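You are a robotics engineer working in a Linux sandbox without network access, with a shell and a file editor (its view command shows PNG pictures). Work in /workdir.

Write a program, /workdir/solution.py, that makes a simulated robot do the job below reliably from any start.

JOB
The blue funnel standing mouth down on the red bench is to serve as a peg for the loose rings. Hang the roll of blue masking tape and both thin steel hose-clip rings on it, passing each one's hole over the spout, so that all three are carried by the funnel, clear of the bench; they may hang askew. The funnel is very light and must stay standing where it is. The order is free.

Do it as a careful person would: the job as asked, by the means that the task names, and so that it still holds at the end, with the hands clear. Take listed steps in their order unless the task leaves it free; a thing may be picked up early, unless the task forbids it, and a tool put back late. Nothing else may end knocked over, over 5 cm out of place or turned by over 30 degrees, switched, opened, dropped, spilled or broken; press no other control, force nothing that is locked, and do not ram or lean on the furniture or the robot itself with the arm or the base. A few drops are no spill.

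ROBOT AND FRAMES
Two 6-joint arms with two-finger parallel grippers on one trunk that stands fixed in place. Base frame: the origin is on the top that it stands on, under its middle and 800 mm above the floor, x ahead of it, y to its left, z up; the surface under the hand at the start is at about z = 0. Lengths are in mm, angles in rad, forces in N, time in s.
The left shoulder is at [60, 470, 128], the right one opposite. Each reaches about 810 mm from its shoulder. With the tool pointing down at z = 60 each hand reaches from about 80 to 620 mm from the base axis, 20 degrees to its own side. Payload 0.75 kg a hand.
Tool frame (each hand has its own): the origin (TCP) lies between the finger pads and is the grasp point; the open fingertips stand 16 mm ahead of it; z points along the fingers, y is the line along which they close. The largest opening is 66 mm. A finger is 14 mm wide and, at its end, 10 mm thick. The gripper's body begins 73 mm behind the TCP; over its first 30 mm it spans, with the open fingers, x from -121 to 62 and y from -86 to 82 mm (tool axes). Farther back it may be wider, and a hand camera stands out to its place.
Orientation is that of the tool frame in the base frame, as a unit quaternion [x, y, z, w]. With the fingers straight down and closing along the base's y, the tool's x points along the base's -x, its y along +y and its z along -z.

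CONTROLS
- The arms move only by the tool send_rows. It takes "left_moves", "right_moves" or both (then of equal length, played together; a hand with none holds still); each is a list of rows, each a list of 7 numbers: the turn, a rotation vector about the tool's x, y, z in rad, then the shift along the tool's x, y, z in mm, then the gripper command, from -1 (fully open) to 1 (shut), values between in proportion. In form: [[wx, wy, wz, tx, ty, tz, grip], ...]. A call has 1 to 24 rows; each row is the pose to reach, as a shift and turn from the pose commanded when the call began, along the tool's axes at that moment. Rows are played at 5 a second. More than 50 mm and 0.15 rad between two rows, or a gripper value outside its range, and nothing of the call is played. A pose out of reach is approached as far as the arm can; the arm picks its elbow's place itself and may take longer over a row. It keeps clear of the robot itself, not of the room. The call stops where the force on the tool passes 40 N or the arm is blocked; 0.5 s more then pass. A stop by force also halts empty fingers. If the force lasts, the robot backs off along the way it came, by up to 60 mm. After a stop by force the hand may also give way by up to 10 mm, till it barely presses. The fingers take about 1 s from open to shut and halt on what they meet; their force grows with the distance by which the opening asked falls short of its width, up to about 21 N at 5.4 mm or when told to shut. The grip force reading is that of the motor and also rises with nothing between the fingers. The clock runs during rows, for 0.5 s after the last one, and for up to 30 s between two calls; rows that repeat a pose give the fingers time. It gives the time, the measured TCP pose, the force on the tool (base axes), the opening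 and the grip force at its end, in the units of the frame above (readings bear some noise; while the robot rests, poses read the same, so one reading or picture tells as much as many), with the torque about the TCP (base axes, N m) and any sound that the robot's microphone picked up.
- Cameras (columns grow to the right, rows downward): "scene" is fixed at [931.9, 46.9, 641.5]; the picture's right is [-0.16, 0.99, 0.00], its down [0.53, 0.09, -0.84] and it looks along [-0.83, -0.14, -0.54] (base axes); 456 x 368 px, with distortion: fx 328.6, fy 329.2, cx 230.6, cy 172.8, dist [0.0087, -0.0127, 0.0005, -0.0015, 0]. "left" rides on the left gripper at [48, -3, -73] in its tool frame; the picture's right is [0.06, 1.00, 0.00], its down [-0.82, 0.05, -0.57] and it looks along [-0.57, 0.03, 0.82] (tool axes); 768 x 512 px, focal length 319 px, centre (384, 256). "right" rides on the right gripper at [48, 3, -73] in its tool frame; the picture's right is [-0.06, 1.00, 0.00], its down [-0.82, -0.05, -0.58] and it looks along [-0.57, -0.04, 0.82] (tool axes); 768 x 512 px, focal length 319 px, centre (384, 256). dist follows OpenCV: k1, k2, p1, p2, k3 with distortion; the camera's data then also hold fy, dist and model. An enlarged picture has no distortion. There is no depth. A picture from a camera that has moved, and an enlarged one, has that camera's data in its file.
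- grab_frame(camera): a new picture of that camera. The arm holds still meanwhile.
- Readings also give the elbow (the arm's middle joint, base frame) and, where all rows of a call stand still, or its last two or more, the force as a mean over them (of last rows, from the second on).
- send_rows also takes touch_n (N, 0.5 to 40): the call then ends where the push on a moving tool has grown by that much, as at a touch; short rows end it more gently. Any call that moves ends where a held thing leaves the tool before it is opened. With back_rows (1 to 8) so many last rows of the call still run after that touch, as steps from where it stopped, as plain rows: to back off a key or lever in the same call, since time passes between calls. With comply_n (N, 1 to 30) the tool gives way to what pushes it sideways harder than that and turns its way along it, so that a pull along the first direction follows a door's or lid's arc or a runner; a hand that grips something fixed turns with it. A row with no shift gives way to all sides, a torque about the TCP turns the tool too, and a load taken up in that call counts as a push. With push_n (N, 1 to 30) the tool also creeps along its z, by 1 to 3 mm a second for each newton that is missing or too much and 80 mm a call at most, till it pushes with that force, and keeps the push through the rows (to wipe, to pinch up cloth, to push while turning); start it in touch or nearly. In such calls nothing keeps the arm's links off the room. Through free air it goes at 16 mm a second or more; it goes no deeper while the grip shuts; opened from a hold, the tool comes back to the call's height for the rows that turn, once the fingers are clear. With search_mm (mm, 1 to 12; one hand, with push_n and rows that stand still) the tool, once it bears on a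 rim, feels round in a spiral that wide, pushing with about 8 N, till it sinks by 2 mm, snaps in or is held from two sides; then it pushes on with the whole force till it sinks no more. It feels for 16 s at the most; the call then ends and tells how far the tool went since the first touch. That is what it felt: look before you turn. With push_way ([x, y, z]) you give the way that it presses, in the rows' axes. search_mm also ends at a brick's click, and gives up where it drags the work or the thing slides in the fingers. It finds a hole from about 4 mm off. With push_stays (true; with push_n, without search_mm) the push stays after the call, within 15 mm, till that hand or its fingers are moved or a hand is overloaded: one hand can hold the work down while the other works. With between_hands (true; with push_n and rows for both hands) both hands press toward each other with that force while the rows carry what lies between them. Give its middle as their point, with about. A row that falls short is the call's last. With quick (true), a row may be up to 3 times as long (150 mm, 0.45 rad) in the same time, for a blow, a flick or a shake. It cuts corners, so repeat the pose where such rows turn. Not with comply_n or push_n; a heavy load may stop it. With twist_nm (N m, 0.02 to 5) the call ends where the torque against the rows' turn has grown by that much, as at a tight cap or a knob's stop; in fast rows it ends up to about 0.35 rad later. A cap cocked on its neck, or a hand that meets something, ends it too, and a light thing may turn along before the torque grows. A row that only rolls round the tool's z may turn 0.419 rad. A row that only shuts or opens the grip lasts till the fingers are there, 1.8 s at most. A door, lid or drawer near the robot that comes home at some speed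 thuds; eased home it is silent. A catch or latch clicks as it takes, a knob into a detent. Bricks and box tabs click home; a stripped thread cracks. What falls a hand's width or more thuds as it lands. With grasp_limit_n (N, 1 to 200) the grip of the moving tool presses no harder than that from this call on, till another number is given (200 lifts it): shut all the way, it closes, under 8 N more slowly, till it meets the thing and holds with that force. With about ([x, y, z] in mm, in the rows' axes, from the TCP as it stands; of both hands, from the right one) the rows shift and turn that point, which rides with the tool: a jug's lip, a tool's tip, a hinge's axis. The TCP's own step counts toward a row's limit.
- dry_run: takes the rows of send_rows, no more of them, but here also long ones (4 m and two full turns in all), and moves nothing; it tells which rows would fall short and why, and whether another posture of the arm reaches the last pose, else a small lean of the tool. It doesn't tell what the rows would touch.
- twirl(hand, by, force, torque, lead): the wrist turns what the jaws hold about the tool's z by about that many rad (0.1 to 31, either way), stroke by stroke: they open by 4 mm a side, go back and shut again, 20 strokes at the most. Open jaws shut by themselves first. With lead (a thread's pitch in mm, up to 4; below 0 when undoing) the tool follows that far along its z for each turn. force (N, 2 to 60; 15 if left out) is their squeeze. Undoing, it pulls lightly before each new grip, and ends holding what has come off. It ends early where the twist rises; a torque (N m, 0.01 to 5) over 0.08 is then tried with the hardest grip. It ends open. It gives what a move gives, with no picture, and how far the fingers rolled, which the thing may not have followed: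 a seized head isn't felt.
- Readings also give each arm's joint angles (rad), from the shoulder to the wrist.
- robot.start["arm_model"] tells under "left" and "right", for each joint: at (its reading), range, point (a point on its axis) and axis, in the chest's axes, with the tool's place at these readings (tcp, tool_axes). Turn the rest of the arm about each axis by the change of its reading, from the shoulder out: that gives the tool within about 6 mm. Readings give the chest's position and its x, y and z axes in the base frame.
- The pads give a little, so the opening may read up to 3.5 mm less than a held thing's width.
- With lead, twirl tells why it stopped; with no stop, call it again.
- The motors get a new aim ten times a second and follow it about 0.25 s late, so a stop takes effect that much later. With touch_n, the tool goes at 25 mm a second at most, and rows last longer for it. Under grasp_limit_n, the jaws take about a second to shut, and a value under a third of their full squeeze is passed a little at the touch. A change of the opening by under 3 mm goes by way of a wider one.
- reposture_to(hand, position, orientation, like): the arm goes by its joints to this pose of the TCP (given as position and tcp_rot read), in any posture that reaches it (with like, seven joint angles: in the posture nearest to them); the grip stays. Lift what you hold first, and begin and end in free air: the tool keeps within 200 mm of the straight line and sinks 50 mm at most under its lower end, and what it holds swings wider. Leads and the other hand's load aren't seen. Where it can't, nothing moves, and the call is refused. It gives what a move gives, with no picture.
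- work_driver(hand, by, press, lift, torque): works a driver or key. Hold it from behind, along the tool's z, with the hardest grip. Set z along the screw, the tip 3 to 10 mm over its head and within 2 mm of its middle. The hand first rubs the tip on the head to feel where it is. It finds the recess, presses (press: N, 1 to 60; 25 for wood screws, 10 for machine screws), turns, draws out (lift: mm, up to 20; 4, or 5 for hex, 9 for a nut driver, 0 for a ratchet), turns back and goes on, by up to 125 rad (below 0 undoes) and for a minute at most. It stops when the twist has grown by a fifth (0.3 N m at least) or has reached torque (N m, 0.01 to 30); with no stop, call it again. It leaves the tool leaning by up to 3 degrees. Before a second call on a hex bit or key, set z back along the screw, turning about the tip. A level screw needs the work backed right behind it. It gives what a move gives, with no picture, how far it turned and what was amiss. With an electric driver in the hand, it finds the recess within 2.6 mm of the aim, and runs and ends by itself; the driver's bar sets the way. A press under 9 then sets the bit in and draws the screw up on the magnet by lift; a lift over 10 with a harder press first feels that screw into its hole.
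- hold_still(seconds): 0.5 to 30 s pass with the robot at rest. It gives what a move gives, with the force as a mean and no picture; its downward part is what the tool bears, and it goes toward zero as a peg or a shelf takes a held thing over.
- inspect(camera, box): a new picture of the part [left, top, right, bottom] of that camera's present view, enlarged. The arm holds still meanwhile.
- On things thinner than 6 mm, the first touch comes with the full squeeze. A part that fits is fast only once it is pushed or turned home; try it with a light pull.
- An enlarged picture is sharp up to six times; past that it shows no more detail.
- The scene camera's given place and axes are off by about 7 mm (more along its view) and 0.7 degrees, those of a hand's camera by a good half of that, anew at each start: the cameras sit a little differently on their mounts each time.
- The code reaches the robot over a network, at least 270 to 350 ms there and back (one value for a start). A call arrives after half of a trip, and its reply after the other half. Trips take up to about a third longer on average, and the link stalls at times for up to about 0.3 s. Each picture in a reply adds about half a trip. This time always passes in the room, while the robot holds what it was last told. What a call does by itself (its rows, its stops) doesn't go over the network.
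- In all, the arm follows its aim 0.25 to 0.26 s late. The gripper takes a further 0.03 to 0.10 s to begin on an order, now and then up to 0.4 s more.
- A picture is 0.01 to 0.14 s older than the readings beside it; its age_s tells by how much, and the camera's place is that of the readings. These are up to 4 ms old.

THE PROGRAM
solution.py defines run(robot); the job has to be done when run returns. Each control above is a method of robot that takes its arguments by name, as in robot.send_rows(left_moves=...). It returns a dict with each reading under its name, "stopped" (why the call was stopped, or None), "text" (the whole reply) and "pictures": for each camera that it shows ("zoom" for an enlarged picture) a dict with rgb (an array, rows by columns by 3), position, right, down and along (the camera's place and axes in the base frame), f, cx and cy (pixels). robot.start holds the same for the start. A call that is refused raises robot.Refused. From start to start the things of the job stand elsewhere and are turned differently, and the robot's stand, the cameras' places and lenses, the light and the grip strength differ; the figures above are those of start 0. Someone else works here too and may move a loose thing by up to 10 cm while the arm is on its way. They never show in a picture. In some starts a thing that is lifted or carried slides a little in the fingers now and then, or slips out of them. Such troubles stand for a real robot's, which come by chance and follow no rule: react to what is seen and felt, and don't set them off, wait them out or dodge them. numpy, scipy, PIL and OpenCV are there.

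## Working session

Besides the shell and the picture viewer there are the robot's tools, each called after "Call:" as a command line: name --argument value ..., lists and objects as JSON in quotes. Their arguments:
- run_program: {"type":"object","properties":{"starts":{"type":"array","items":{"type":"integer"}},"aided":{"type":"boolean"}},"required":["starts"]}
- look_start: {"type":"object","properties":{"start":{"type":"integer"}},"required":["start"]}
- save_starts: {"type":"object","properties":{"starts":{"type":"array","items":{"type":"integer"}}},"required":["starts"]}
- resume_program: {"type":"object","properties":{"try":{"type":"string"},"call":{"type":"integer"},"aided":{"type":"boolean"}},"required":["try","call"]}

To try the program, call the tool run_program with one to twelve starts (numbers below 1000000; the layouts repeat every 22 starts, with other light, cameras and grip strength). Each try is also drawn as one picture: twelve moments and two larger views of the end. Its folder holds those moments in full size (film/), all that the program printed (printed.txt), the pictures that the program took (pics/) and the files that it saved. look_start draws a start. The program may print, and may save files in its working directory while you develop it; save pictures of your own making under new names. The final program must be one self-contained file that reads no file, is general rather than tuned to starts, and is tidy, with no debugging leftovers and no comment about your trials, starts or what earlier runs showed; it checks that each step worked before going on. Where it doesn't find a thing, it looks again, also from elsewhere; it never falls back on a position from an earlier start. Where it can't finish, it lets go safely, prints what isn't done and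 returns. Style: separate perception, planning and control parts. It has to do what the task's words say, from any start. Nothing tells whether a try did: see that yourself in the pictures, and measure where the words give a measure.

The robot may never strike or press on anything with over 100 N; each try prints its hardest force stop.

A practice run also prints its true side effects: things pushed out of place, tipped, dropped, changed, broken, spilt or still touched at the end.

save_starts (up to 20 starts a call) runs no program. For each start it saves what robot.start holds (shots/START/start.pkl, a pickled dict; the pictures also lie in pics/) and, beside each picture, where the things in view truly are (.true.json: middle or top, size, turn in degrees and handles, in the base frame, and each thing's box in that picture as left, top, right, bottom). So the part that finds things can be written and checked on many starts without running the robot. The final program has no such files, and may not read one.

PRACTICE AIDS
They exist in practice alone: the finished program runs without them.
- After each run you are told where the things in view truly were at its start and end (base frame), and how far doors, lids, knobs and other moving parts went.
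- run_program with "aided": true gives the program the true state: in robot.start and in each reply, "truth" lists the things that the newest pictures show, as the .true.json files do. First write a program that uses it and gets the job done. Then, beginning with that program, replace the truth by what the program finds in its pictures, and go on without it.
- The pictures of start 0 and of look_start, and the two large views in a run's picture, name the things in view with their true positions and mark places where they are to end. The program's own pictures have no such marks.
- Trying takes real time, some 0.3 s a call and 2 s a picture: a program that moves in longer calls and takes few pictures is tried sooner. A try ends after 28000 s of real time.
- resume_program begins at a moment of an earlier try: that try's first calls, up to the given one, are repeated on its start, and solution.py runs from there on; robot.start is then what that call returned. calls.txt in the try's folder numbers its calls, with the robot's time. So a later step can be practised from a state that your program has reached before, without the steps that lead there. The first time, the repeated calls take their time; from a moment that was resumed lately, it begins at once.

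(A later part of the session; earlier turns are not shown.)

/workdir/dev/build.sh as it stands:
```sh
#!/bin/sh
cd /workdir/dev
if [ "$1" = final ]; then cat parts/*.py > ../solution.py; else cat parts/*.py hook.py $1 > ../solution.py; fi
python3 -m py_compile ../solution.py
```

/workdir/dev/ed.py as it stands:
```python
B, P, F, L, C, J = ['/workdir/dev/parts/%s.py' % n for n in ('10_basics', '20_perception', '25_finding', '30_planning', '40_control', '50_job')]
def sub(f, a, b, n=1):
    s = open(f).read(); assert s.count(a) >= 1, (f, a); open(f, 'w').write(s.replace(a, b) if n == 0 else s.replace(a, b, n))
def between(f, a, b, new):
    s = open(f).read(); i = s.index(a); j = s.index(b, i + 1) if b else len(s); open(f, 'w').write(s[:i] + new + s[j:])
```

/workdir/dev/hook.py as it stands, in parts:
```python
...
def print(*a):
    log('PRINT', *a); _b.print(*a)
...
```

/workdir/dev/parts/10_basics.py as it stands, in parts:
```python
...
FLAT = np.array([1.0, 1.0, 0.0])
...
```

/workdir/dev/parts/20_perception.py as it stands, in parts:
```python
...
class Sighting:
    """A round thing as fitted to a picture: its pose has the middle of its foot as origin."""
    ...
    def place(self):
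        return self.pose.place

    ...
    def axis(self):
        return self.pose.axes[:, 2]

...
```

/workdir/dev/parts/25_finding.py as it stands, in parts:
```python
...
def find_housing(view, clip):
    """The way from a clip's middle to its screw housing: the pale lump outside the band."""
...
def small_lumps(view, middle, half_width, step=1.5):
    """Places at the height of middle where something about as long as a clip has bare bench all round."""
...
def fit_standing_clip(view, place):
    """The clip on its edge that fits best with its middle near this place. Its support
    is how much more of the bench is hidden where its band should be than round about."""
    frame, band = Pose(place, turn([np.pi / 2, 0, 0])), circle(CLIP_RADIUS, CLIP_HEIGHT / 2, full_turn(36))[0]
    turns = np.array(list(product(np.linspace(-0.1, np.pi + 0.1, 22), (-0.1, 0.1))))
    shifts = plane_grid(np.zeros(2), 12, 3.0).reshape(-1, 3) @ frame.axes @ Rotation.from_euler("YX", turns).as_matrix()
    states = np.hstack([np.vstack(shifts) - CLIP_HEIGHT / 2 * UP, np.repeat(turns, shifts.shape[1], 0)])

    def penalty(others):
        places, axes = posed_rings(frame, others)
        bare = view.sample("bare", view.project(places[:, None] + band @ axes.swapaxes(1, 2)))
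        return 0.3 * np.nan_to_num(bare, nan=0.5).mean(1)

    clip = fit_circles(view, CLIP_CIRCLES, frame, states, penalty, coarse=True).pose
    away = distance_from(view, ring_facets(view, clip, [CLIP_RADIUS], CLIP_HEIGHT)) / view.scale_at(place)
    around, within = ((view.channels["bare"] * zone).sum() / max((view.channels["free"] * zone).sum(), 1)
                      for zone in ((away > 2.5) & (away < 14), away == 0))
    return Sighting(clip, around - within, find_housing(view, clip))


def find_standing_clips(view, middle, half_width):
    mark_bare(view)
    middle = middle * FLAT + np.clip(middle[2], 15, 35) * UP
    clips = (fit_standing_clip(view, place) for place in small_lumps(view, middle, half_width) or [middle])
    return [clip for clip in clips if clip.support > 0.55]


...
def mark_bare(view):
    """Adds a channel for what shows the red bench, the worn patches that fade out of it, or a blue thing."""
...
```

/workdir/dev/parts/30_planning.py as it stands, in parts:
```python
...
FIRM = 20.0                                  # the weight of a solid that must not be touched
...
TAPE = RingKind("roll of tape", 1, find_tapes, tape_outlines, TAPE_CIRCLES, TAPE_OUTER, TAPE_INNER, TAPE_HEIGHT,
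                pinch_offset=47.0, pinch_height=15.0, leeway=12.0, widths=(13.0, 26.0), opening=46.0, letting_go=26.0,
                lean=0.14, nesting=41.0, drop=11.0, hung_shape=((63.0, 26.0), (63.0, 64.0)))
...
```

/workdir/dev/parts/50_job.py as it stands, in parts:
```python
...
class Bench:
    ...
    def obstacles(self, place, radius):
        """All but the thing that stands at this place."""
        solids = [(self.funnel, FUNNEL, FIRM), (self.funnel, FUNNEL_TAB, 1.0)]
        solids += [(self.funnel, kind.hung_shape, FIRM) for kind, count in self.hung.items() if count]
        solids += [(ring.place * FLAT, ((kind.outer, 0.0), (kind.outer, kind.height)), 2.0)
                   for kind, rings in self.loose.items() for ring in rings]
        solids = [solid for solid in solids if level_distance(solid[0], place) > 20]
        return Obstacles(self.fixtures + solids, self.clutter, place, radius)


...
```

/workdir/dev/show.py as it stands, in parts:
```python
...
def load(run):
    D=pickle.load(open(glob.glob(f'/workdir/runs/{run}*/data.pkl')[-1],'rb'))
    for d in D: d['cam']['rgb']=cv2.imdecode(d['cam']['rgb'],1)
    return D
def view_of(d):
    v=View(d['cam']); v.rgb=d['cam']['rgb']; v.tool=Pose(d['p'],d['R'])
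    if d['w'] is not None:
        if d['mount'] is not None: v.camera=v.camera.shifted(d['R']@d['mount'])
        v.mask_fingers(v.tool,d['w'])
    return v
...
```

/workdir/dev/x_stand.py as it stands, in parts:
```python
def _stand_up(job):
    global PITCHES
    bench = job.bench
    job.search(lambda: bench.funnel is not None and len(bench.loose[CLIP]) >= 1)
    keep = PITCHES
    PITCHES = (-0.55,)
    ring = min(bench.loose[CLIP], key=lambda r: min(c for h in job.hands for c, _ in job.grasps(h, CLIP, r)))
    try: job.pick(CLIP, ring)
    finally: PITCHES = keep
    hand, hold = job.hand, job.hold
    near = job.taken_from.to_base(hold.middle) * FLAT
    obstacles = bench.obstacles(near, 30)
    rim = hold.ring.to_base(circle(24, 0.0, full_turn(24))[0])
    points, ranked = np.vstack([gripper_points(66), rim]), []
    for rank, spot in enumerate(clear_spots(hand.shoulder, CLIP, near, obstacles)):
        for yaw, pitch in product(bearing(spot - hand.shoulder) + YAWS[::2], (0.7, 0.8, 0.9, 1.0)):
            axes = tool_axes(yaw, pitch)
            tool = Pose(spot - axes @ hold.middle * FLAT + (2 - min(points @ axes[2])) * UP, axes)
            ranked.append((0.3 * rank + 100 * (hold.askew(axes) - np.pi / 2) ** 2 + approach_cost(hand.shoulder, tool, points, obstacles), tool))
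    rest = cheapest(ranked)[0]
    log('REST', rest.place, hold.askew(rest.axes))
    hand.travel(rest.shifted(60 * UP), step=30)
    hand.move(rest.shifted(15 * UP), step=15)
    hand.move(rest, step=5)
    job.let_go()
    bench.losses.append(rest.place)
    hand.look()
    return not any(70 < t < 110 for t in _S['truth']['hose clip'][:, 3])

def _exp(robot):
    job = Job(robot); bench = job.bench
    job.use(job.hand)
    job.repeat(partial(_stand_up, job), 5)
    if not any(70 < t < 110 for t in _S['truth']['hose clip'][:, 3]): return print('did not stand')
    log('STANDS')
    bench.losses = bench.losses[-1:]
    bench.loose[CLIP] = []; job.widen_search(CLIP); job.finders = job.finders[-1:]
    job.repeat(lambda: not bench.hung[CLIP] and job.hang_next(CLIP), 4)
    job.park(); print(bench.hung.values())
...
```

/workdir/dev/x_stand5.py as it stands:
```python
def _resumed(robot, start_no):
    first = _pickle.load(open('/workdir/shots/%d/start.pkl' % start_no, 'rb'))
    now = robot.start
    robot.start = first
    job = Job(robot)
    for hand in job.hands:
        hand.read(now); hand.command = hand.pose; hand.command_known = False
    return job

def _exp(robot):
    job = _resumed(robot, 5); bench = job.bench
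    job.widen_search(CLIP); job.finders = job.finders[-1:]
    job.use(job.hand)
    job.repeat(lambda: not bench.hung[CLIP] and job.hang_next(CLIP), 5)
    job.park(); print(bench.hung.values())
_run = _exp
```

Call:
run_program --starts '[5,0,11]' --aided true

```text
start 5: the program ran to its end; ended at 319 s after 137 calls; force stops 0; side effects: none; picture: runs/039_start5/film.png
truly, at the start (base frame, mm): masking tape middle [270.0, 250.0, 13.0], turned -90.0 degrees; funnel middle [223.0, 82.0, 63.0], turned -30.0 degrees; hose clip middle [119.0, -126.0, 6.0], turned -137.0 degrees; hose clip middle [86.0, 186.0, 6.0], turned -95.0 degrees; spray button middle [441.0, 523.0, 214.0], slid to -0.0 (shut 0.0, open 3.0); C-clamp screw middle [278.0, -477.0, 13.0], turned to 0.0 degrees (shut 0.0, open 16920.0); tin of brake grease middle [515.0, -430.0, 15.0], turned -80.0 degrees; old dirty brake caliper bleed screw middle [333.0, 402.0, 39.0], turned to 0.0 degrees (shut 0.0, open 90.0); pink shop rag middle [404.0, -605.0, 14.0]; caliper guide pin middle [435.0, -329.0, 7.0], turned -99.0 degrees; brake cleaner can middle [441.0, 523.0, 103.0], turned -160.0 degrees; C-clamp foot middle [274.0, -371.0, 13.0], slid to 0.0 (shut 0.0, open 118.0); measuring jug middle [605.0, -525.0, 73.0], turned -20.0 degrees; blue C-clamp middle [307.0, -318.0, 13.0], turned -88.0 degrees; clean new outer brake pad middle [442.0, 407.0, 41.0], turned -110.0 degrees; old dirty brake caliper left sleeve middle [292.0, 476.0, 35.0], slid to 0.0 (shut 0.0, open 58.0)
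truly, at the end (base frame, mm): masking tape middle [270.0, 250.0, 13.0], turned -90.0 degrees; funnel middle [223.0, 82.0, 63.0], turned -30.0 degrees; hose clip middle [20.0, 177.0, 11.0], turned -177.0 degrees; hose clip middle [-15.0, 194.0, 6.0], turned -100.0 degrees; C-clamp screw middle [278.0, -477.0, 13.0], turned to 0.0 degrees (shut 0.0, open 16920.0); tin of brake grease middle [515.0, -430.0, 15.0], turned -80.0 degrees; pink shop rag middle [404.0, -605.0, 14.0]; caliper guide pin middle [435.0, -329.0, 7.0], turned -99.0 degrees; C-clamp foot middle [274.0, -371.0, 13.0], slid to 0.0 (shut 0.0, open 118.0); measuring jug middle [605.0, -525.0, 73.0], turned -20.0 degrees; blue C-clamp middle [307.0, -318.0, 13.0], turned -88.0 degrees; black worn brake pad middle [195.0, -480.0, 5.0], turned -97.0 degrees; brake fluid bottle middle [650.0, -385.0, 112.0], turned -82.0 degrees; old dirty brake caliper middle [264.0, 429.0, 36.0], turned -94.0 degrees; rusty worn brake pad middle [200.0, -305.0, 5.0], turned -82.0 degrees; steel parts dish middle [530.0, -240.0, 21.0], turned -90.0 degrees
truly, parts that move: spray button slides from 0 (shut) to 3 (open) mm: -0 at the start, -0 to -0 on the way, -0 at the end; C-clamp screw turns from 0 (shut) to 16920 (open) degrees: 0 at the start, 0 to 0 on the way, 0 at the end; old dirty brake caliper bleed screw turns from 0 (shut) to 90 (open) degrees: 0 at the start, 0 to 0 on the way, 0 at the end; C-clamp foot slides from 0 (shut) to 118 (open) mm: 0 at the start, 0 to 0 on the way, 0 at the end; old dirty brake caliper left sleeve slides from 0 (shut) to 58 (open) mm: 0 at the start, 0 to 0 on the way, 0 at the end; old dirty brake caliper piston slides from 0 (shut) to 16 (open) mm: 8.4 at the start, 8.4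 to 8.4 on the way, 8.4 at the end; old dirty brake caliper right sleeve slides from 0 (shut) to 58 (open) mm: 0 at the start, 0 to 0 on the way, 0 at the end; vernier slider slides from 0 (shut) to 150 (open) mm: 30 at the start, 30 to 30 on the way, 30 at the end
Trying again: the hose clip is held only by its edge.
Trying again: the hose clip is not where it was.
Trying again: the hose clip is held only by its edge.
did not stand

start 0: the program ran to its end; ended at 230 s after 103 calls; force stops 0; side effects: none; picture: runs/039_start0/film.png
truly, at the start (base frame, mm): masking tape middle [270.0, 250.0, 13.0], turned -90.0 degrees; funnel middle [221.0, 102.0, 63.0], turned -78.0 degrees; hose clip middle [139.0, -53.0, 6.0], turned -114.0 degrees; hose clip middle [66.0, 296.0, 6.0], turned 86.0 degrees; C-clamp screw middle [278.0, -477.0, 13.0], turned to 0.0 degrees (shut 0.0, open 16920.0); tin of brake grease middle [515.0, -430.0, 15.0], turned -80.0 degrees; pink shop rag middle [404.0, -605.0, 14.0]; caliper guide pin middle [435.0, -329.0, 7.0], turned -99.0 degrees; measuring jug middle [605.0, -525.0, 73.0], turned -20.0 degrees; C-clamp foot middle [274.0, -371.0, 13.0], slid to 0.0 (shut 0.0, open 118.0); blue C-clamp middle [307.0, -318.0, 13.0], turned -88.0 degrees; lid middle [650.0, -385.0, 216.0], turned -82.0 degrees; black worn brake pad middle [195.0, -480.0, 5.0], turned -97.0 degrees; spray button middle [441.0, 523.0, 214.0], slid to -0.0 (shut 0.0, open 3.0); brake fluid bottle middle [650.0, -385.0, 112.0], turned -82.0 degrees; old dirty brake caliper right sleeve middle [285.0, 379.0, 35.0], slid to 0.0 (shut 0.0, open 58.0)
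truly, at the end (base frame, mm): masking tape middle [270.0, 250.0, 13.0], turned -90.0 degrees; funnel middle [221.0, 102.0, 63.0], turned -78.0 degrees; hose clip middle [139.0, -53.0, 6.0], turned -114.0 degrees; hose clip middle [-49.0, 210.0, 6.0], turned 163.0 degrees; C-clamp screw middle [278.0, -477.0, 13.0], turned to 0.0 degrees (shut 0.0, open 16920.0); tin of brake grease middle [515.0, -430.0, 15.0], turned -80.0 degrees; pink shop rag middle [404.0, -605.0, 14.0]; caliper guide pin middle [435.0, -329.0, 7.0], turned -99.0 degrees; measuring jug middle [605.0, -525.0, 73.0], turned -20.0 degrees; C-clamp foot middle [274.0, -371.0, 13.0], slid to 0.0 (shut 0.0, open 118.0); blue C-clamp middle [307.0, -318.0, 13.0], turned -88.0 degrees; lid middle [650.0, -385.0, 216.0], turned -82.0 degrees; black worn brake pad middle [195.0, -480.0, 5.0], turned -97.0 degrees; brake fluid bottle middle [650.0, -385.0, 112.0], turned -82.0 degrees; rusty worn brake pad middle [200.0, -305.0, 5.0], turned -82.0 degrees; vernier slider middle [213.0, -655.0, 4.0], slid to 30.0 (shut 0.0, open 150.0)
truly, parts that move: C-clamp screw turns from 0 (shut) to 16920 (open) degrees: 0 at the start, 0 to 0 on the way, 0 at the end; C-clamp foot slides from 0 (shut) to 118 (open) mm: 0 at the start, 0 to 0 on the way, 0 at the end; spray button slides from 0 (shut) to 3 (open) mm: -0 at the start, -0 to -0 on the way, -0 at the end; old dirty brake caliper right sleeve slides from 0 (shut) to 58 (open) mm: 0 at the start, 0 to 0 on the way, 0 at the end; old dirty brake caliper piston slides from 0 (shut) to 16 (open) mm: 8.4 at the start, 8.4 to 8.4 on the way, 8.4 at the end; old dirty brake caliper bleed screw turns from 0 (shut) to 90 (open) degrees: 0 at the start, 0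 to 0 on the way, 0 at the end; old dirty brake caliper left sleeve slides from 0 (shut) to 58 (open) mm: 0 at the start, 0 to 0 on the way, 0 at the end; vernier slider slides from 0 (shut) to 150 (open) mm: 30 at the start, 30 to 30 on the way, 30 at the end
Trying again: there is no way to take the hose clip.
Trying again: the hose clip is not where it was.
Trying again: the hose clip is not in the fingers.
did not stand

start 11: the program ran to its end; ended at 221 s after 108 calls; force stops 3, the hardest at 60 N; side effects: none; picture: runs/039_start11/film.png
truly, at the start (base frame, mm): masking tape middle [270.0, 450.0, 13.0], turned -90.0 degrees; funnel middle [211.0, 253.0, 63.0], turned 97.0 degrees; hose clip middle [9.0, 233.0, 6.0], turned 29.0 degrees; hose clip middle [167.0, 431.0, 6.0], turned -43.0 degrees; pink shop rag middle [404.0, -405.0, 14.0]; wire brush middle [305.0, -515.0, 20.0], turned -86.0 degrees; parts scale tare button middle [489.0, -555.0, 19.0], slid to -0.0 (shut 0.0, open 2.0); grease brush middle [410.0, -610.0, 5.0], turned -82.0 degrees; parts scale middle [575.0, -500.0, 9.0], turned -90.0 degrees; vernier gauge middle [207.0, -501.0, 3.0], turned -87.0 degrees; vernier slider middle [213.0, -455.0, 4.0], slid to 30.0 (shut 0.0, open 150.0); measuring jug middle [605.0, -325.0, 73.0], turned -20.0 degrees; C-clamp screw middle [278.0, -277.0, 13.0], turned to 0.0 degrees (shut 0.0, open 16920.0); tin of brake grease middle [515.0, -230.0, 15.0], turned -80.0 degrees; black worn brake pad middle [195.0, -280.0, 5.0], turned -97.0 degrees; C-clamp foot middle [274.0, -171.0, 13.0], slid to 0.0 (shut 0.0, open 118.0)
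truly, at the end (base frame, mm): masking tape middle [255.0, 489.0, 13.0], turned -89.0 degrees; funnel middle [211.0, 253.0, 63.0], turned 97.0 degrees; hose clip middle [-39.0, 161.0, 6.0], turned -120.0 degrees; hose clip middle [196.0, 426.0, 6.0], turned -13.0 degrees; pink shop rag middle [404.0, -405.0, 14.0]; wire brush middle [305.0, -515.0, 20.0], turned -86.0 degrees; parts scale tare button middle [489.0, -555.0, 19.0], slid to -0.0 (shut 0.0, open 2.0); old dirty brake caliper right sleeve middle [285.0, 579.0, 35.0], slid to 0.0 (shut 0.0, open 58.0); grease brush middle [410.0, -610.0, 5.0], turned -82.0 degrees; old dirty brake caliper bleed screw middle [333.0, 602.0, 39.0], turned to 0.0 degrees (shut 0.0, open 90.0); parts scale middle [575.0, -500.0, 9.0], turned -90.0 degrees; vernier gauge middle [207.0, -501.0, 3.0], turned -87.0 degrees; vernier slider middle [213.0, -455.0, 4.0], slid to 30.0 (shut 0.0, open 150.0); old dirty brake caliper middle [264.0, 629.0, 36.0], turned -94.0 degrees; measuring jug middle [605.0, -325.0, 73.0], turned -20.0 degrees; black charger clamp middle [497.0, 446.0, 12.0], turned 56.0 degrees
truly, parts that move: parts scale tare button slides from 0 (shut) to 2 (open) mm: -0 at the start, -0 to -0 on the way, -0 at the end; vernier slider slides from 0 (shut) to 150 (open) mm: 30 at the start, 30 to 30 on the way, 30 at the end; C-clamp screw turns from 0 (shut) to 16920 (open) degrees: 0 at the start, 0 to 0 on the way, 0 at the end; C-clamp foot slides from 0 (shut) to 118 (open) mm: 0 at the start, 0 to 0 on the way, 0 at the end; old dirty brake caliper right sleeve slides from 0 (shut) to 58 (open) mm: 0 at the start, 0 to 0 on the way, 0 at the end; old dirty brake caliper bleed screw turns from 0 (shut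) to 90 (open) degrees: 0 at the start, 0 to 0 on the way, 0 at the end; old dirty brake caliper piston slides from 0 (shut) to 16 (open) mm: 8.4 at the start, 8.4 to 8.4 on the way, 8.4 at the end; old rusty brake caliper bleed screw turns from 0 (shut) to 90 (open) degrees: 0 at the start, 0 to 0 on the way, 0 at the end
Trying again: the hose clip is held only by its edge.
While letting go: stopped in row 5 (left hand): the held thing left the tool.
Trying again: stopped in row 2 (left hand): the force on the tool passed its limit at 60 N (the readings are from after the stop).
Trying again: stopped in row 2 (left hand): the force on the tool passed its limit at 60 N (the readings are from after the stop).
Trying again: stopped in row 2 (left hand): the force on the tool passed its limit at 48 N (the readings are from after the stop).
did not stand
```

```bash
cd /workdir/dev; cat > /tmp/e.py <<'E'
from ed import *
sub(J, """        solids += [(ring.place * FLAT, ((kind.outer, 0.0), (kind.outer, kind.height)), 2.0)
""", """        solids += [(ring.place * FLAT, ((kind.outer, 0.0), (kind.outer, kind.height)), FIRM if kind is TAPE else 2.0)
""")
E
PYTHONPATH=. python3 /tmp/e.py
sed -i 's/    job.use(job.hand)$/    job.use(job.hand); job.shallow_holds = 9/; s/PITCHES = (-0.55,)/PITCHES = (-0.5,)/; s/(0.7, 0.8, 0.9, 1.0)/(0.8, 0.85, 0.9, 0.95, 1.0, 1.05)/; s/(2 - min(points @ axes\[2\]))/(0 - min(points @ axes[2]))/' x_stand.py; ./build.sh x_stand.py; grep -hE "REST|hose clip \[" ../runs/039_start5/log.txt | grep -A6 REST | cut -c1-100
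```

```text
REST [ 62.6 136.7  39. ] 1.3949960071568472
      truth hose clip [114. -50. 219.] t33 [-15. 194.   6.] t0
      truth hose clip [ 63. 119. 197.] t77 [-15. 194.   6.] t0
      truth hose clip [ 60. 131.  87.] t77 [-15. 194.   6.] t0
      truth hose clip [ 61. 129.  41.] t77 [-15. 194.   6.] t0
      truth hose clip [ 61. 129.  26.] t77 [-15. 194.   6.] t0
      truth hose clip [ 43. 112.   6.] t0 [-15. 194.   6.] t0
--
REST [ 48.8 174.4  36.6] 1.4989191944472784
      truth hose clip [ 47. 172. 192.] t35 [-15. 194.   6.] t0
      truth hose clip [ 40. 169. 166.] t81 [-15. 194.   6.] t0
      truth hose clip [ 41. 169.  89.] t81 [-15. 194.   6.] t0
      truth hose clip [ 40. 166.  44.] t81 [-15. 194.   6.] t0
      truth hose clip [ 40. 167.  27.] t81 [-15. 194.   6.] t0
      truth hose clip [ 20. 177.  11.] t17 [-15. 194.   6.] t0
```

Call:
run_program --starts '[5,6,8]' --aided true

```text
start 5: the program ran to its end; ended at 358 s after 141 calls; force stops 0; side effects: none; picture: runs/040_start5/film.png
truly, at the start (base frame, mm): masking tape middle [270.0, 250.0, 13.0], turned -90.0 degrees; funnel middle [223.0, 82.0, 63.0], turned -30.0 degrees; hose clip middle [119.0, -126.0, 6.0], turned -137.0 degrees; hose clip middle [86.0, 186.0, 6.0], turned -95.0 degrees; spray button middle [441.0, 523.0, 214.0], slid to -0.0 (shut 0.0, open 3.0); C-clamp screw middle [278.0, -477.0, 13.0], turned to 0.0 degrees (shut 0.0, open 16920.0); tin of brake grease middle [515.0, -430.0, 15.0], turned -80.0 degrees; old dirty brake caliper bleed screw middle [333.0, 402.0, 39.0], turned to 0.0 degrees (shut 0.0, open 90.0); pink shop rag middle [404.0, -605.0, 14.0]; caliper guide pin middle [435.0, -329.0, 7.0], turned -99.0 degrees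; brake cleaner can middle [441.0, 523.0, 103.0], turned -160.0 degrees; C-clamp foot middle [274.0, -371.0, 13.0], slid to 0.0 (shut 0.0, open 118.0); measuring jug middle [605.0, -525.0, 73.0], turned -20.0 degrees; blue C-clamp middle [307.0, -318.0, 13.0], turned -88.0 degrees; clean new outer brake pad middle [442.0, 407.0, 41.0], turned -110.0 degrees; old dirty brake caliper left sleeve middle [292.0, 476.0, 35.0], slid to 0.0 (shut 0.0, open 58.0)
truly, at the end (base frame, mm): masking tape middle [270.0, 250.0, 13.0], turned -90.0 degrees; funnel middle [223.0, 82.0, 63.0], turned -30.0 degrees; hose clip middle [5.0, 131.0, 6.0], turned 92.0 degrees; hose clip middle [-65.0, 131.0, 6.0], turned -125.0 degrees; C-clamp screw middle [278.0, -477.0, 13.0], turned to 0.0 degrees (shut 0.0, open 16920.0); tin of brake grease middle [515.0, -430.0, 15.0], turned -80.0 degrees; pink shop rag middle [404.0, -605.0, 14.0]; caliper guide pin middle [435.0, -329.0, 7.0], turned -99.0 degrees; C-clamp foot middle [274.0, -371.0, 13.0], slid to 0.0 (shut 0.0, open 118.0); measuring jug middle [605.0, -525.0, 73.0], turned -20.0 degrees; old dirty brake caliper middle [264.0, 429.0, 36.0], turned -94.0 degrees; blue C-clamp middle [307.0, -318.0, 13.0], turned -88.0 degrees; black worn brake pad middle [195.0, -480.0, 5.0], turned -97.0 degrees; brake fluid bottle middle [650.0, -385.0, 112.0], turned -82.0 degrees; rusty worn brake pad middle [200.0, -305.0, 5.0], turned -82.0 degrees; vernier slider middle [213.0, -655.0, 4.0], slid to 30.0 (shut 0.0, open 150.0)
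truly, parts that move: spray button slides from 0 (shut) to 3 (open) mm: -0 at the start, -0 to -0 on the way, -0 at the end; C-clamp screw turns from 0 (shut) to 16920 (open) degrees: 0 at the start, 0 to 0 on the way, 0 at the end; old dirty brake caliper bleed screw turns from 0 (shut) to 90 (open) degrees: 0 at the start, 0 to 0 on the way, 0 at the end; C-clamp foot slides from 0 (shut) to 118 (open) mm: 0 at the start, 0 to 0 on the way, 0 at the end; old dirty brake caliper left sleeve slides from 0 (shut) to 58 (open) mm: 0 at the start, 0 to 0 on the way, 0 at the end; old dirty brake caliper piston slides from 0 (shut) to 16 (open) mm: 8.4 at the start, 8.4 to 8.4 on the way, 8.4 at the end; old dirty brake caliper right sleeve slides from 0 (shut) to 58 (open) mm: 0 at the start, 0 to 0 on the way, 0 at the end; vernier slider slides from 0 (shut) to 150 (open) mm: 30 at the start, 30 to 30 on the way, 30 at the end
Trying again: there is no way to take the hose clip.
did not stand

start 6: the program ran to its end; ended at 581 s after 194 calls; force stops 0; side effects: hose clip on the floor; hose clip was dropped, not set down; picture: runs/040_start6/film.png
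truly, at the start (base frame, mm): masking tape middle [271.0, 263.0, 13.0], turned 78.0 degrees; funnel middle [253.0, 106.0, 63.0], turned 8.0 degrees; hose clip middle [117.0, -7.0, 6.0], turned -136.0 degrees; hose clip middle [64.0, 177.0, 6.0], turned -74.0 degrees; tin of brake grease middle [515.0, -430.0, 15.0], turned -80.0 degrees; pink shop rag middle [404.0, -605.0, 14.0]; caliper guide pin middle [435.0, -329.0, 7.0], turned -99.0 degrees; measuring jug middle [605.0, -525.0, 73.0], turned -20.0 degrees; blue C-clamp middle [307.0, -318.0, 13.0], turned -88.0 degrees; black worn brake pad middle [195.0, -480.0, 5.0], turned -97.0 degrees; brake fluid bottle middle [650.0, -385.0, 112.0], turned -82.0 degrees; old dirty brake caliper right sleeve middle [285.0, 379.0, 35.0], slid to 0.0 (shut 0.0, open 58.0); old dirty brake caliper bleed screw middle [333.0, 402.0, 39.0], turned to 0.0 degrees (shut 0.0, open 90.0); rusty worn brake pad middle [200.0, -305.0, 5.0], turned -82.0 degrees; steel parts dish middle [530.0, -240.0, 21.0], turned -90.0 degrees; old dirty brake caliper piston middle [263.0, 429.0, 37.0], slid to 8.4 (shut 0.0, open 16.0)
truly, at the end (base frame, mm): masking tape middle [271.0, 263.0, 13.0], turned 78.0 degrees; funnel middle [253.0, 106.0, 63.0], turned 8.0 degrees; hose clip middle [73.0, 156.0, 19.0], turned 111.0 degrees; old dirty brake caliper bleed screw middle [333.0, 402.0, 39.0], turned to 0.0 degrees (shut 0.0, open 90.0); old dirty brake caliper right sleeve middle [285.0, 379.0, 35.0], slid to 0.0 (shut 0.0, open 58.0); old dirty brake caliper piston middle [263.0, 429.0, 37.0], slid to 8.4 (shut 0.0, open 16.0); old dirty brake caliper middle [264.0, 429.0, 36.0], turned -94.0 degrees; clean new outer brake pad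 middle [442.0, 407.0, 41.0], turned -110.0 degrees; C-clamp foot middle [274.0, -371.0, 13.0], slid to 0.0 (shut 0.0, open 118.0); blue C-clamp middle [307.0, -318.0, 13.0], turned -88.0 degrees; clean new inner brake pad middle [486.0, 391.0, 41.0], turned -110.0 degrees; C-clamp screw middle [278.0, -477.0, 13.0], turned to 0.0 degrees (shut 0.0, open 16920.0); grey-brown brake caliper middle [504.0, 384.0, 36.0], turned -110.0 degrees; caliper guide pin middle [435.0, -329.0, 7.0], turned -99.0 degrees; rusty worn brake pad middle [200.0, -305.0, 5.0], turned -82.0 degrees; black worn brake pad middle [195.0, -480.0, 5.0], turned -97.0 degrees
truly, parts that move: old dirty brake caliper right sleeve slides from 0 (shut) to 58 (open) mm: 0 at the start, 0 to 0 on the way, 0 at the end; old dirty brake caliper bleed screw turns from 0 (shut) to 90 (open) degrees: 0 at the start, 0 to 0 on the way, 0 at the end; old dirty brake caliper piston slides from 0 (shut) to 16 (open) mm: 8.4 at the start, 8.4 to 8.4 on the way, 8.4 at the end; old dirty brake caliper left sleeve slides from 0 (shut) to 58 (open) mm: 0 at the start, 0 to 0 on the way, 0 at the end; C-clamp screw turns from 0 (shut) to 16920 (open) degrees: 0 at the start, 0 to 0 on the way, 0 at the end; C-clamp foot slides from 0 (shut) to 118 (open) mm: 0 at the start, 0 to 0 on the way, 0 at the end; old rusty brake caliper left sleeve slides from 0 (shut) to 58 (open) mm: 0 at the start, 0 to 0 on the way, 0 at the end; old rusty brake caliper piston slides from 0 (shut) to 16 (open) mm: 8.4 at the start, 8.4 to 8.4 on the way, 8.4 at the end
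Trying again: the hose clip is not in the fingers.
Trying again: stopped in row 24 (left hand): the held thing left the tool.
Trying again: the hose clip is not where it was.
Trying again: the hose clip is not where it was.
dict_values([0, 0])

start 8: the program ran to its end; ended at 258 s after 108 calls; force stops 0; side effects: none; picture: runs/040_start8/film.png
truly, at the start (base frame, mm): masking tape middle [236.0, 262.0, 13.0], turned -175.0 degrees; funnel middle [201.0, 73.0, 63.0], turned -130.0 degrees; hose clip middle [139.0, -130.0, 6.0], turned -69.0 degrees; hose clip middle [100.0, 227.0, 6.0], turned -15.0 degrees; spray button middle [441.0, 523.0, 214.0], slid to -0.0 (shut 0.0, open 3.0); C-clamp screw middle [278.0, -477.0, 13.0], turned to 0.0 degrees (shut 0.0, open 16920.0); tin of brake grease middle [515.0, -430.0, 15.0], turned -80.0 degrees; pink shop rag middle [404.0, -605.0, 14.0]; caliper guide pin middle [435.0, -329.0, 7.0], turned -99.0 degrees; C-clamp foot middle [274.0, -371.0, 13.0], slid to 0.0 (shut 0.0, open 118.0); measuring jug middle [605.0, -525.0, 73.0], turned -20.0 degrees; blue C-clamp middle [307.0, -318.0, 13.0], turned -88.0 degrees; brake cleaner can middle [441.0, 523.0, 103.0], turned -160.0 degrees; lid middle [650.0, -385.0, 216.0], turned -82.0 degrees; black worn brake pad middle [195.0, -480.0, 5.0], turned -97.0 degrees; old dirty brake caliper left sleeve middle [292.0, 476.0, 35.0], slid to 0.0 (shut 0.0, open 58.0)
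truly, at the end (base frame, mm): masking tape middle [236.0, 262.0, 13.0], turned -175.0 degrees; funnel middle [201.0, 73.0, 63.0], turned -130.0 degrees; hose clip middle [139.0, -130.0, 6.0], turned -69.0 degrees; hose clip middle [-5.0, 179.0, 6.0], turned -135.0 degrees; old rusty brake caliper left sleeve middle [293.0, -82.0, 35.0], slid to 0.0 (shut 0.0, open 58.0); C-clamp screw middle [278.0, -477.0, 13.0], turned to 0.0 degrees (shut 0.0, open 16920.0); tin of brake grease middle [515.0, -430.0, 15.0], turned -80.0 degrees; pink shop rag middle [404.0, -605.0, 14.0]; old rusty brake caliper piston middle [273.0, -134.0, 37.0], slid to 8.4 (shut 0.0, open 16.0); caliper guide pin middle [435.0, -329.0, 7.0], turned -99.0 degrees; old rusty brake caliper middle [274.0, -134.0, 36.0], turned -83.0 degrees; measuring jug middle [605.0, -525.0, 73.0], turned -20.0 degrees; C-clamp foot middle [274.0, -371.0, 13.0], slid to 0.0 (shut 0.0, open 118.0); old rusty brake caliper bleed screw middle [342.0, -103.0, 39.0], turned to 0.0 degrees (shut 0.0, open 90.0); blue C-clamp middle [307.0, -318.0, 13.0], turned -88.0 degrees; lid middle [650.0, -385.0, 216.0], turned -82.0 degrees
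truly, parts that move: spray button slides from 0 (shut) to 3 (open) mm: -0 at the start, -0 to -0 on the way, -0 at the end; C-clamp screw turns from 0 (shut) to 16920 (open) degrees: 0 at the start, 0 to 0 on the way, 0 at the end; C-clamp foot slides from 0 (shut) to 118 (open) mm: 0 at the start, 0 to 0 on the way, 0 at the end; old dirty brake caliper left sleeve slides from 0 (shut) to 58 (open) mm: 0 at the start, 0 to 0 on the way, 0 at the end; old dirty brake caliper piston slides from 0 (shut) to 16 (open) mm: 8.4 at the start, 8.4 to 8.4 on the way, 8.4 at the end; old dirty brake caliper right sleeve slides from 0 (shut) to 58 (open) mm: 0 at the start, 0 to 0 on the way, 0 at the end; old dirty brake caliper bleed screw turns from 0 (shut) to 90 (open) degrees: 0 at the start, 0 to 0 on the way, 0 at the end; vernier slider slides from 0 (shut) to 150 (open) mm: 30 at the start, 30 to 30 on the way, 30 at the end
Trying again: there is no way to take the hose clip.
Trying again: there is no way to take the hose clip.
did not stand
```

```bash
cd /workdir; sed -n '/STANDS/,$p' runs/040_start6/log.txt | grep -vE "^ +err|choose_grasp hose|let_go|rows|fit funnel|fit spout" | cut -c1-140 | head -70; grep -B12 STANDS runs/040_start6/log.txt | grep -E "truth|REST"
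```

```text
STANDS
  #85 look 28 
> survey  
  #88 look 29 
  #90 look 30 
  #92 look 31 
     fit tilted s=0.95 at [ 61.4 124.9  16.3] tilt [51.4 25.3] | in tool [-62.7 -73.8 248. ] [12.9 55.8]
< survey  cpu 7.0
> pick hose clip 
< choose_grasp yaw 3.60 pitch 0.42 off 0 room 16 cpu 0.1
  #96 look 32 
  #97 look 33 zoom
     fit tilted s=0.70 at [ 59.  140.8  18.2] tilt [51.2 25.6] | in tool [ -1.1 -11.3 106.7] [51.9 -0.5]
     fit tilted s=0.72 at [ 58.6 140.6  17.6] tilt [51. 26.] | in tool [ -1.4 -11.3 107.4] [51.6 -1. ]
     fit tilted s=0.64 at [ 6.3 25.2 19. ] tilt [ -5.2 -56.9] | in tool [-91.5  69.4 144.9] [-29.2  48.8]
< choose_grasp yaw 3.61 pitch 0.42 off 0 room 16 cpu 0.1
  #100 look 34 zoom
     fit tilted s=0.69 at [ 61.2 141.1  19.6] tilt [51.2 25.6] | in tool [ -3.5   5.6 110.7] [51.7  0.4]
     fit tilted s=0.69 at [ 60.8 140.9  19. ] tilt [51.4 25.3] | in tool [ -3.7   5.6 111.5] [51.7  0.8]
  #102 look 35 zoom
     fit tilted s=0.70 at [ 60.6 144.8  20.4] tilt [51.6 24.8] | in tool [-5.  -0.6 50.7] [51.8  1.5]
     fit tilted s=0.61 at [ 56.8 141.   17.4] tilt [49.1 29.5] | in tool [-8.5  1.1 55.4] [52.1 -3.9]
  #104 look 36 zoom
PRINT Trying again: the hose clip is not where it was.
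  #107 look 37 
     fit tilted s=0.78 at [ 59.7 136.7  16.7] tilt [51.4 25.3] | in tool [ 21.   13.9 190.9] [52.2  0.9]
     fit tilted s=0.78 at [ 59.6 136.8  16.6] tilt [51.4 25.3] | in tool [ 21.   13.8 191.1] [52.2  1. ]
> survey  
  #109 look 38 
  #111 look 39 
  #113 look 40 
     fit tilted s=0.96 at [ 61.8 124.   16.3] tilt [51.4 25.3] | in tool [-64.5 -74.9 247. ] [12.8 55.8]
< survey  cpu 8.1
> pick hose clip 
< choose_grasp yaw 3.60 pitch 0.42 off 0 room 16 cpu 0.1
  #117 look 41 
  #118 look 42 zoom
     fit tilted s=0.70 at [ 58.6 140.9  18.2] tilt [51.4 25.3] | in tool [ -0.7 -12.5 107.4] [51.9 -0.5]
     fit tilted s=0.71 at [ 57.9 140.8  17.6] tilt [51.4 25.3] | in tool [ -1.  -12.6 108.3] [51.6 -0.5]
     fit tilted s=0.63 at [ 4.4 23.5 17.5] tilt [ -5.7 -56.8] | in tool [-91.8  69.8 148. ] [-29.1  48.7]
< choose_grasp yaw 3.60 pitch 0.42 off 0 room 16 cpu 0.1
  #121 look 43 zoom
     fit tilted s=0.70 at [ 61.2 141.   19.5] tilt [51.4 25.3] | in tool [ -2.6   5.3 111.8] [51.7 -0. ]
     fit tilted s=0.70 at [ 60.7 140.8  19. ] tilt [51.4 25.3] | in tool [ -2.8   5.4 112.5] [51.7  0. ]
  #123 look 44 zoom
     fit tilted s=0.69 at [ 60.9 144.7  20.3] tilt [51.4 25.3] | in tool [-4.  -0.1 50.9] [51.8  0.1]
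     fit tilted s=0.62 at [ 56.7 143.8  17.6] tilt [52.9 21.9] | in tool [-6.8 -1.2 55.1] [51.7  3.9]
  #125 look 45 zoom
PRINT Trying again: the hose clip is not where it was.
  #128 look 46 
     fit tilted s=0.78 at [ 59.3 137.   16.4] tilt [51.2 25.6] | in tool [ 20.   14.8 191.5] [51.8 -0.3]
> survey  
  #130 look 47 
  #132 look 48 
     fit tilted s=0.62 at [224.9 251.9  13.8] tilt [56.7 -8. ] | in tool [ -6.6 114.3 253.8] [-55.9   9.4]
  #133 look 49 zoom
  #135 look 50 
     fit tilted s=0.95 at [ 61.8 123.7  16.5] tilt [51.4 25.3] | in tool [-64.3 -75.  247.7] [12.8 55.8]
  #137 look 51 
     fit tilted s=0.96 at [ 66.7 129.2  13.4] tilt [51.6 24.8] | in tool [-210.5  -33.3  131. ] [17.1 54.2]
  #139 look 52 
     fit tilted s=0.55 at [272.7 208.7  12.2] tilt [15.6 54.8] | in tool [-209.     5.3  132.3] [26.6 46.1]
  #140 look 53 zoom
  #142 look 54 
     fit tilted s=0.64 at [ 98.2 154.2  12.5] tilt [52.3 23.2] | in tool [ -16.  -296.9  250.6] [-38.1  35.3]
     fit tilted s=0.63 at [ 98.7 154.9  13.5] tilt [52.3 23.2] | in tool [ -15.8 -296.1  249.6] [-38.4  35.3]
  #143 look 55 zoom
     fit tilted s=0.64 at [ 98.3 154.   12.4] tilt [52.3 23.2] | in tool [ -15.5 -297.1  251.3] [-38.2  35.3]
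     fit tilted s=0.64 at [ 98.9 155.   13.6] tilt [52.3 23.2] | in tool [ -15.2 -295.9  250.1] [-38.5  35.3]
  #144 look 56 zoom
      truth hose clip [ 72. 152.  25.] t82 [ -38.  309. -795.] t175
      truth hose clip [ 73. 156.  19.] t91 [ -38.  309. -795.] t175
```

```bash
cd /workdir; ls -la runs/040_start6/data.pkl; python3 dev/show.py 040_start6 31,33,34,35,36,45 3; grep -A3 -E "#10[13] rows" runs/040_start6/log.txt | cut -c1-130
```

```text
-rw-r--r-- 1 agent agent 40490869 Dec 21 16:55 runs/040_start6/data.pkl
  #101 rows l n=7 d=[ 4.8  1.3 67.8] t=240.1 p=[ 83.7 154.3  65.1] w=65.9 F=[ 2. -0.  6.] 
     err [ 0.6  2.1 -2.4] [ 0.6 -0.1  0. ]
  #102 look 35 zoom
     fit tilted s=0.70 at [ 60.6 144.8  20.4] tilt [51.6 24.8] | in tool [-5.  -0.6 50.7] [51.8  1.5]
--
  #103 rows l n=3 d=[-0.  -3.7 21.2] t=249.4 p=[ 74.2 153.7  46.2] w=65.9 F=[ 2. -2.  6.] 
     err [-0.4  1.9 -1.6] [0.3 0.1 0.5]
  #104 look 36 zoom
PRINT Trying again: the hose clip is not where it was.
```

View /workdir/m0.png

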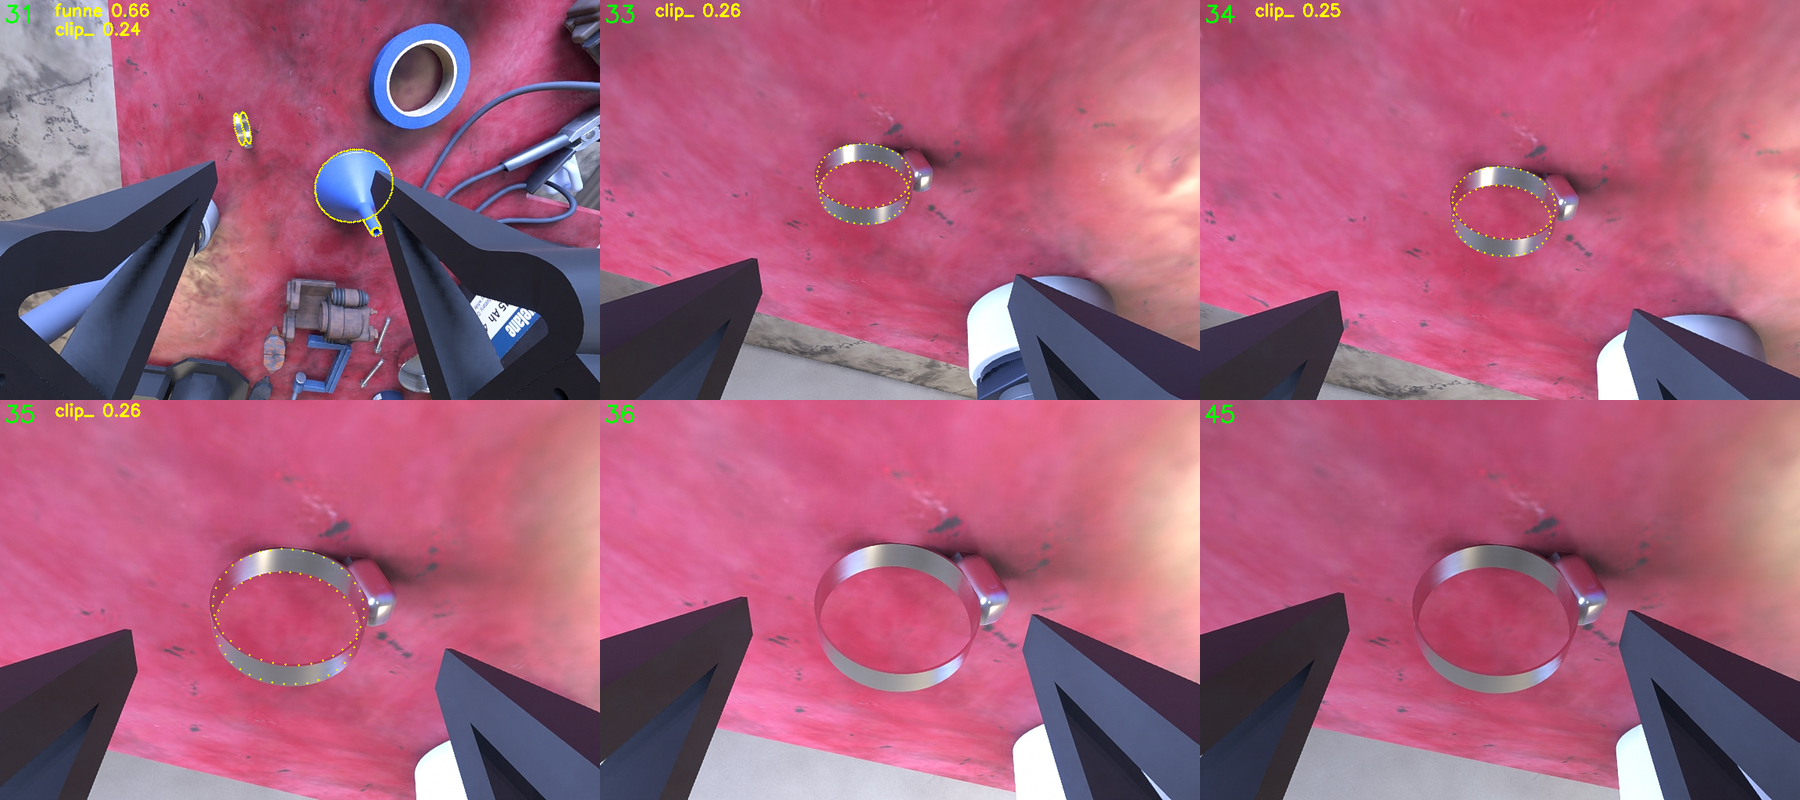

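```bash
cd /workdir/dev; cat > /tmp/e.py <<'E'
from ed import *
sub(F, "for place in small_lumps(view, middle, half_width) or [middle])", "for place in [middle, *small_lumps(view, middle, half_width)])")
E
PYTHONPATH=. python3 /tmp/e.py; ./build.sh; cat > t44.py <<'E'
from show import *
D=pickle.load(open('/workdir/runs/040_start6/data.pkl','rb'))
for i in (33,34,35,36,45):
    d=dict(D[i]); d['cam']=dict(d['cam']); d['cam']['rgb']=cv2.imdecode(d['cam']['rgb'],1)
    v=view_of(d); mark_bare(v); m=np.array([60.6,144.8,20.4])
    L=small_lumps(v,m,15); print(i,[np.round(l) for l in L])
    for p in [m,*L]:
        s=fit_standing_clip(v,p); print('   ',s.place.round(1),s.axis.round(2),round(s.support,2), s.housing)
E
python3 t44.py
```

```text
33 [array([ 53., 139.,  20.]), array([ 74., 140.,  20.])]
    [ 62.1 141.7  22.1] [ 0.9   0.44 -0.  ] 0.68 [-0.  0.  1.]
    [ 62.  141.7  22.1] [ 0.9   0.43 -0.  ] 0.67 [-0.  0.  1.]
    [ 62.  141.7  22.1] [ 0.9   0.43 -0.  ] 0.68 [-0.  0.  1.]
34 [array([ 55., 139.,  20.]), array([ 77., 142.,  20.])]
    [ 63.2 142.   22.1] [ 0.9   0.44 -0.  ] 0.66 [-0.04  0.08  1.  ]
    [ 63.1 142.   22.1] [ 0.9   0.44 -0.  ] 0.66 [-0.04  0.08  1.  ]
    [ 62.8 141.8  21.7] [0.9  0.44 0.01] 0.68 [-0.05  0.07  1.  ]
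35 [array([ 16., 190.,  20.]), array([109., 185.,  20.]), array([ 76., 145.,  20.]), array([ 47., 139.,  20.])]
    [ 62.4 145.4  22.1] [ 0.9   0.44 -0.  ] 0.67 [-0.  0.  1.]
    [  1.1 179.4  20.8] [-0.02  1.   -0.01] -2.42 None
    [113.4 181.2  21.6] [ 0.82  0.57 -0.1 ] 0.0 None
    [ 62.4 145.4  22. ] [ 0.9   0.44 -0.  ] 0.67 [-0.  0.  1.]
    [ 58.2 144.4  19. ] [0.92 0.39 0.02] 0.66 [-0.02 -0.01  1.  ]
36 [array([ 23., 190.,  20.]), array([109., 184.,  20.]), array([ 44., 136.,  20.]), array([ 70., 107.,  20.])]
    [ 62.3 146.3  21.9] [ 0.89  0.45 -0.  ] 0.7 [-0.  0.  1.]
    [ 17.2 184.3  22.7] [ 0.31  0.95 -0.08] -2.28 None
    [113.1 182.1  20.9] [ 0.85  0.53 -0.07] 0.0 None
    [ 51.8 140.9  17.8] [ 0.9   0.43 -0.1 ] 0.26 [-0.01 -0.2  -0.98]
    [58.2 97.2 19.4] [0.89 0.45 0.08] -0.13 [-0.    0.19 -0.98]
45 [array([ 26., 191.,  20.]), array([109., 185.,  20.]), array([ 43., 136.,  20.]), array([ 70., 107.,  20.])]
    [ 62.4 146.6  21.7] [ 0.89  0.45 -0.  ] 0.68 [-0.  0.  1.]
    [ 18.4 185.2  21.8] [ 0.35  0.93 -0.07] -3.23 None
    [112.2 185.9  20.9] [ 0.92  0.39 -0.08] 0.0 None
    [ 51.6 141.   17.7] [ 0.89  0.44 -0.1 ] 0.26 [-0.01 -0.2  -0.98]
    [56.6 96.4 22. ] [ 0.7  -0.71  0.1 ] -0.15 None
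```

```bash
cd /workdir/dev; cat > /tmp/e.py <<'E'
from ed import *
sub(F, "return Sighting(clip, around - within, find_housing(view, clip))", "return Sighting(clip, around - within)")
E
PYTHONPATH=. python3 /tmp/e.py; grep -B6 STANDS ../runs/040_start6/log.txt | cut -c1-120; ls ../shots/6; sed 's/_resumed(robot, 5); bench = job.bench/_resumed(robot, 6); bench = job.bench; bench.losses.append(np.array([73., 156, 0]))\n    if not any(70 < t < 110 for t in _S["truth"]["hose clip"][:, 3]): return print("did not stand")/' x_stand5.py > x_stand6.py; ./build.sh x_stand6.py
```

```text
  #82 rows l n=13 d=[ -3.6   2.2 -94.2] t=188.7 p=[141.1 179.9  84.5] w=65.9 F=[-2. -1. -9.] 
     err [ 0.   1.  -4.8] [0.6 0.3 0.1]
  #83 rows l n=10 d=[-91.1  -1.7 -71.4] t=191.6 p=[140.9 181.2 199.8] w=65.9 F=[-0. -1. -8.] 
     err [-0.2  1.3 -0.2] [ 0.2 -0.2  0.1]
< let_go  cpu 0.1
  #84 look 27 
STANDS
pics
start.pkl
```

Call:
resume_program --try "040_start6" --call 92 --aided true

```text
start 6: the program ran to its end; ended at 607 s after 109 calls; force stops 0; side effects: hose clip on the floor; hose clip was dropped, not set down; hose clip was dropped, not set down; picture: runs/041_start6/film.png
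truly, at the start (base frame, mm): masking tape middle [271.0, 263.0, 13.0], turned 78.0 degrees; funnel middle [253.0, 106.0, 63.0], turned 8.0 degrees; hose clip middle [117.0, -7.0, 6.0], turned -136.0 degrees; hose clip middle [64.0, 177.0, 6.0], turned -74.0 degrees; tin of brake grease middle [515.0, -430.0, 15.0], turned -80.0 degrees; pink shop rag middle [404.0, -605.0, 14.0]; caliper guide pin middle [435.0, -329.0, 7.0], turned -99.0 degrees; measuring jug middle [605.0, -525.0, 73.0], turned -20.0 degrees; blue C-clamp middle [307.0, -318.0, 13.0], turned -88.0 degrees; black worn brake pad middle [195.0, -480.0, 5.0], turned -97.0 degrees; brake fluid bottle middle [650.0, -385.0, 112.0], turned -82.0 degrees; old dirty brake caliper right sleeve middle [285.0, 379.0, 35.0], slid to 0.0 (shut 0.0, open 58.0); old dirty brake caliper bleed screw middle [333.0, 402.0, 39.0], turned to 0.0 degrees (shut 0.0, open 90.0); rusty worn brake pad middle [200.0, -305.0, 5.0], turned -82.0 degrees; steel parts dish middle [530.0, -240.0, 21.0], turned -90.0 degrees; old dirty brake caliper piston middle [263.0, 429.0, 37.0], slid to 8.4 (shut 0.0, open 16.0)
truly, at the end (base frame, mm): masking tape middle [271.0, 263.0, 13.0], turned 78.0 degrees; funnel middle [253.0, 106.0, 63.0], turned 8.0 degrees; hose clip middle [148.0, 269.0, 6.0], turned 119.0 degrees; old dirty brake caliper bleed screw middle [333.0, 402.0, 39.0], turned to 0.0 degrees (shut 0.0, open 90.0); old dirty brake caliper right sleeve middle [285.0, 379.0, 35.0], slid to 0.0 (shut 0.0, open 58.0); old dirty brake caliper piston middle [263.0, 429.0, 37.0], slid to 8.4 (shut 0.0, open 16.0); old dirty brake caliper middle [264.0, 429.0, 36.0], turned -94.0 degrees; clean new outer brake pad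 middle [442.0, 407.0, 41.0], turned -110.0 degrees; C-clamp foot middle [274.0, -371.0, 13.0], slid to 0.0 (shut 0.0, open 118.0); blue C-clamp middle [307.0, -318.0, 13.0], turned -88.0 degrees; clean new inner brake pad middle [486.0, 391.0, 41.0], turned -110.0 degrees; C-clamp screw middle [278.0, -477.0, 13.0], turned to 0.0 degrees (shut 0.0, open 16920.0); caliper guide pin middle [435.0, -329.0, 7.0], turned -99.0 degrees; grey-brown brake caliper middle [504.0, 384.0, 36.0], turned -110.0 degrees; rusty worn brake pad middle [200.0, -305.0, 5.0], turned -82.0 degrees; black worn brake pad middle [195.0, -480.0, 5.0], turned -97.0 degrees
truly, parts that move: old dirty brake caliper right sleeve slides from 0 (shut) to 58 (open) mm: 0 at the start, 0 to 0 on the way, 0 at the end; old dirty brake caliper bleed screw turns from 0 (shut) to 90 (open) degrees: 0 at the start, 0 to 0 on the way, 0 at the end; old dirty brake caliper piston slides from 0 (shut) to 16 (open) mm: 8.4 at the start, 8.4 to 8.4 on the way, 8.4 at the end; old dirty brake caliper left sleeve slides from 0 (shut) to 58 (open) mm: 0 at the start, 0 to 0 on the way, 0 at the end; old rusty brake caliper left sleeve slides from 0 (shut) to 58 (open) mm: 0 at the start, 0 to 0 on the way, 0 at the end; old rusty brake caliper piston slides from 0 (shut) to 16 (open) mm: 8.4 at the start, 8.4 to 8.4 on the way, 8.4 at the end; old rusty brake caliper bleed screw turns from 0 (shut) to 90 (open) degrees: 0 at the start, 0 to 0 on the way, 0 at the end; old rusty brake caliper right sleeve slides from 0 (shut) to 58 (open) mm: 0 at the start, 0 to 0 on the way, 0 at the end
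Trying again: the hose clip has to be laid flat first.
While letting go: stopped in row 14 (left hand): the held thing left the tool.
Trying again: the hose clip is not where it was.
dict_values([0, 0])
```

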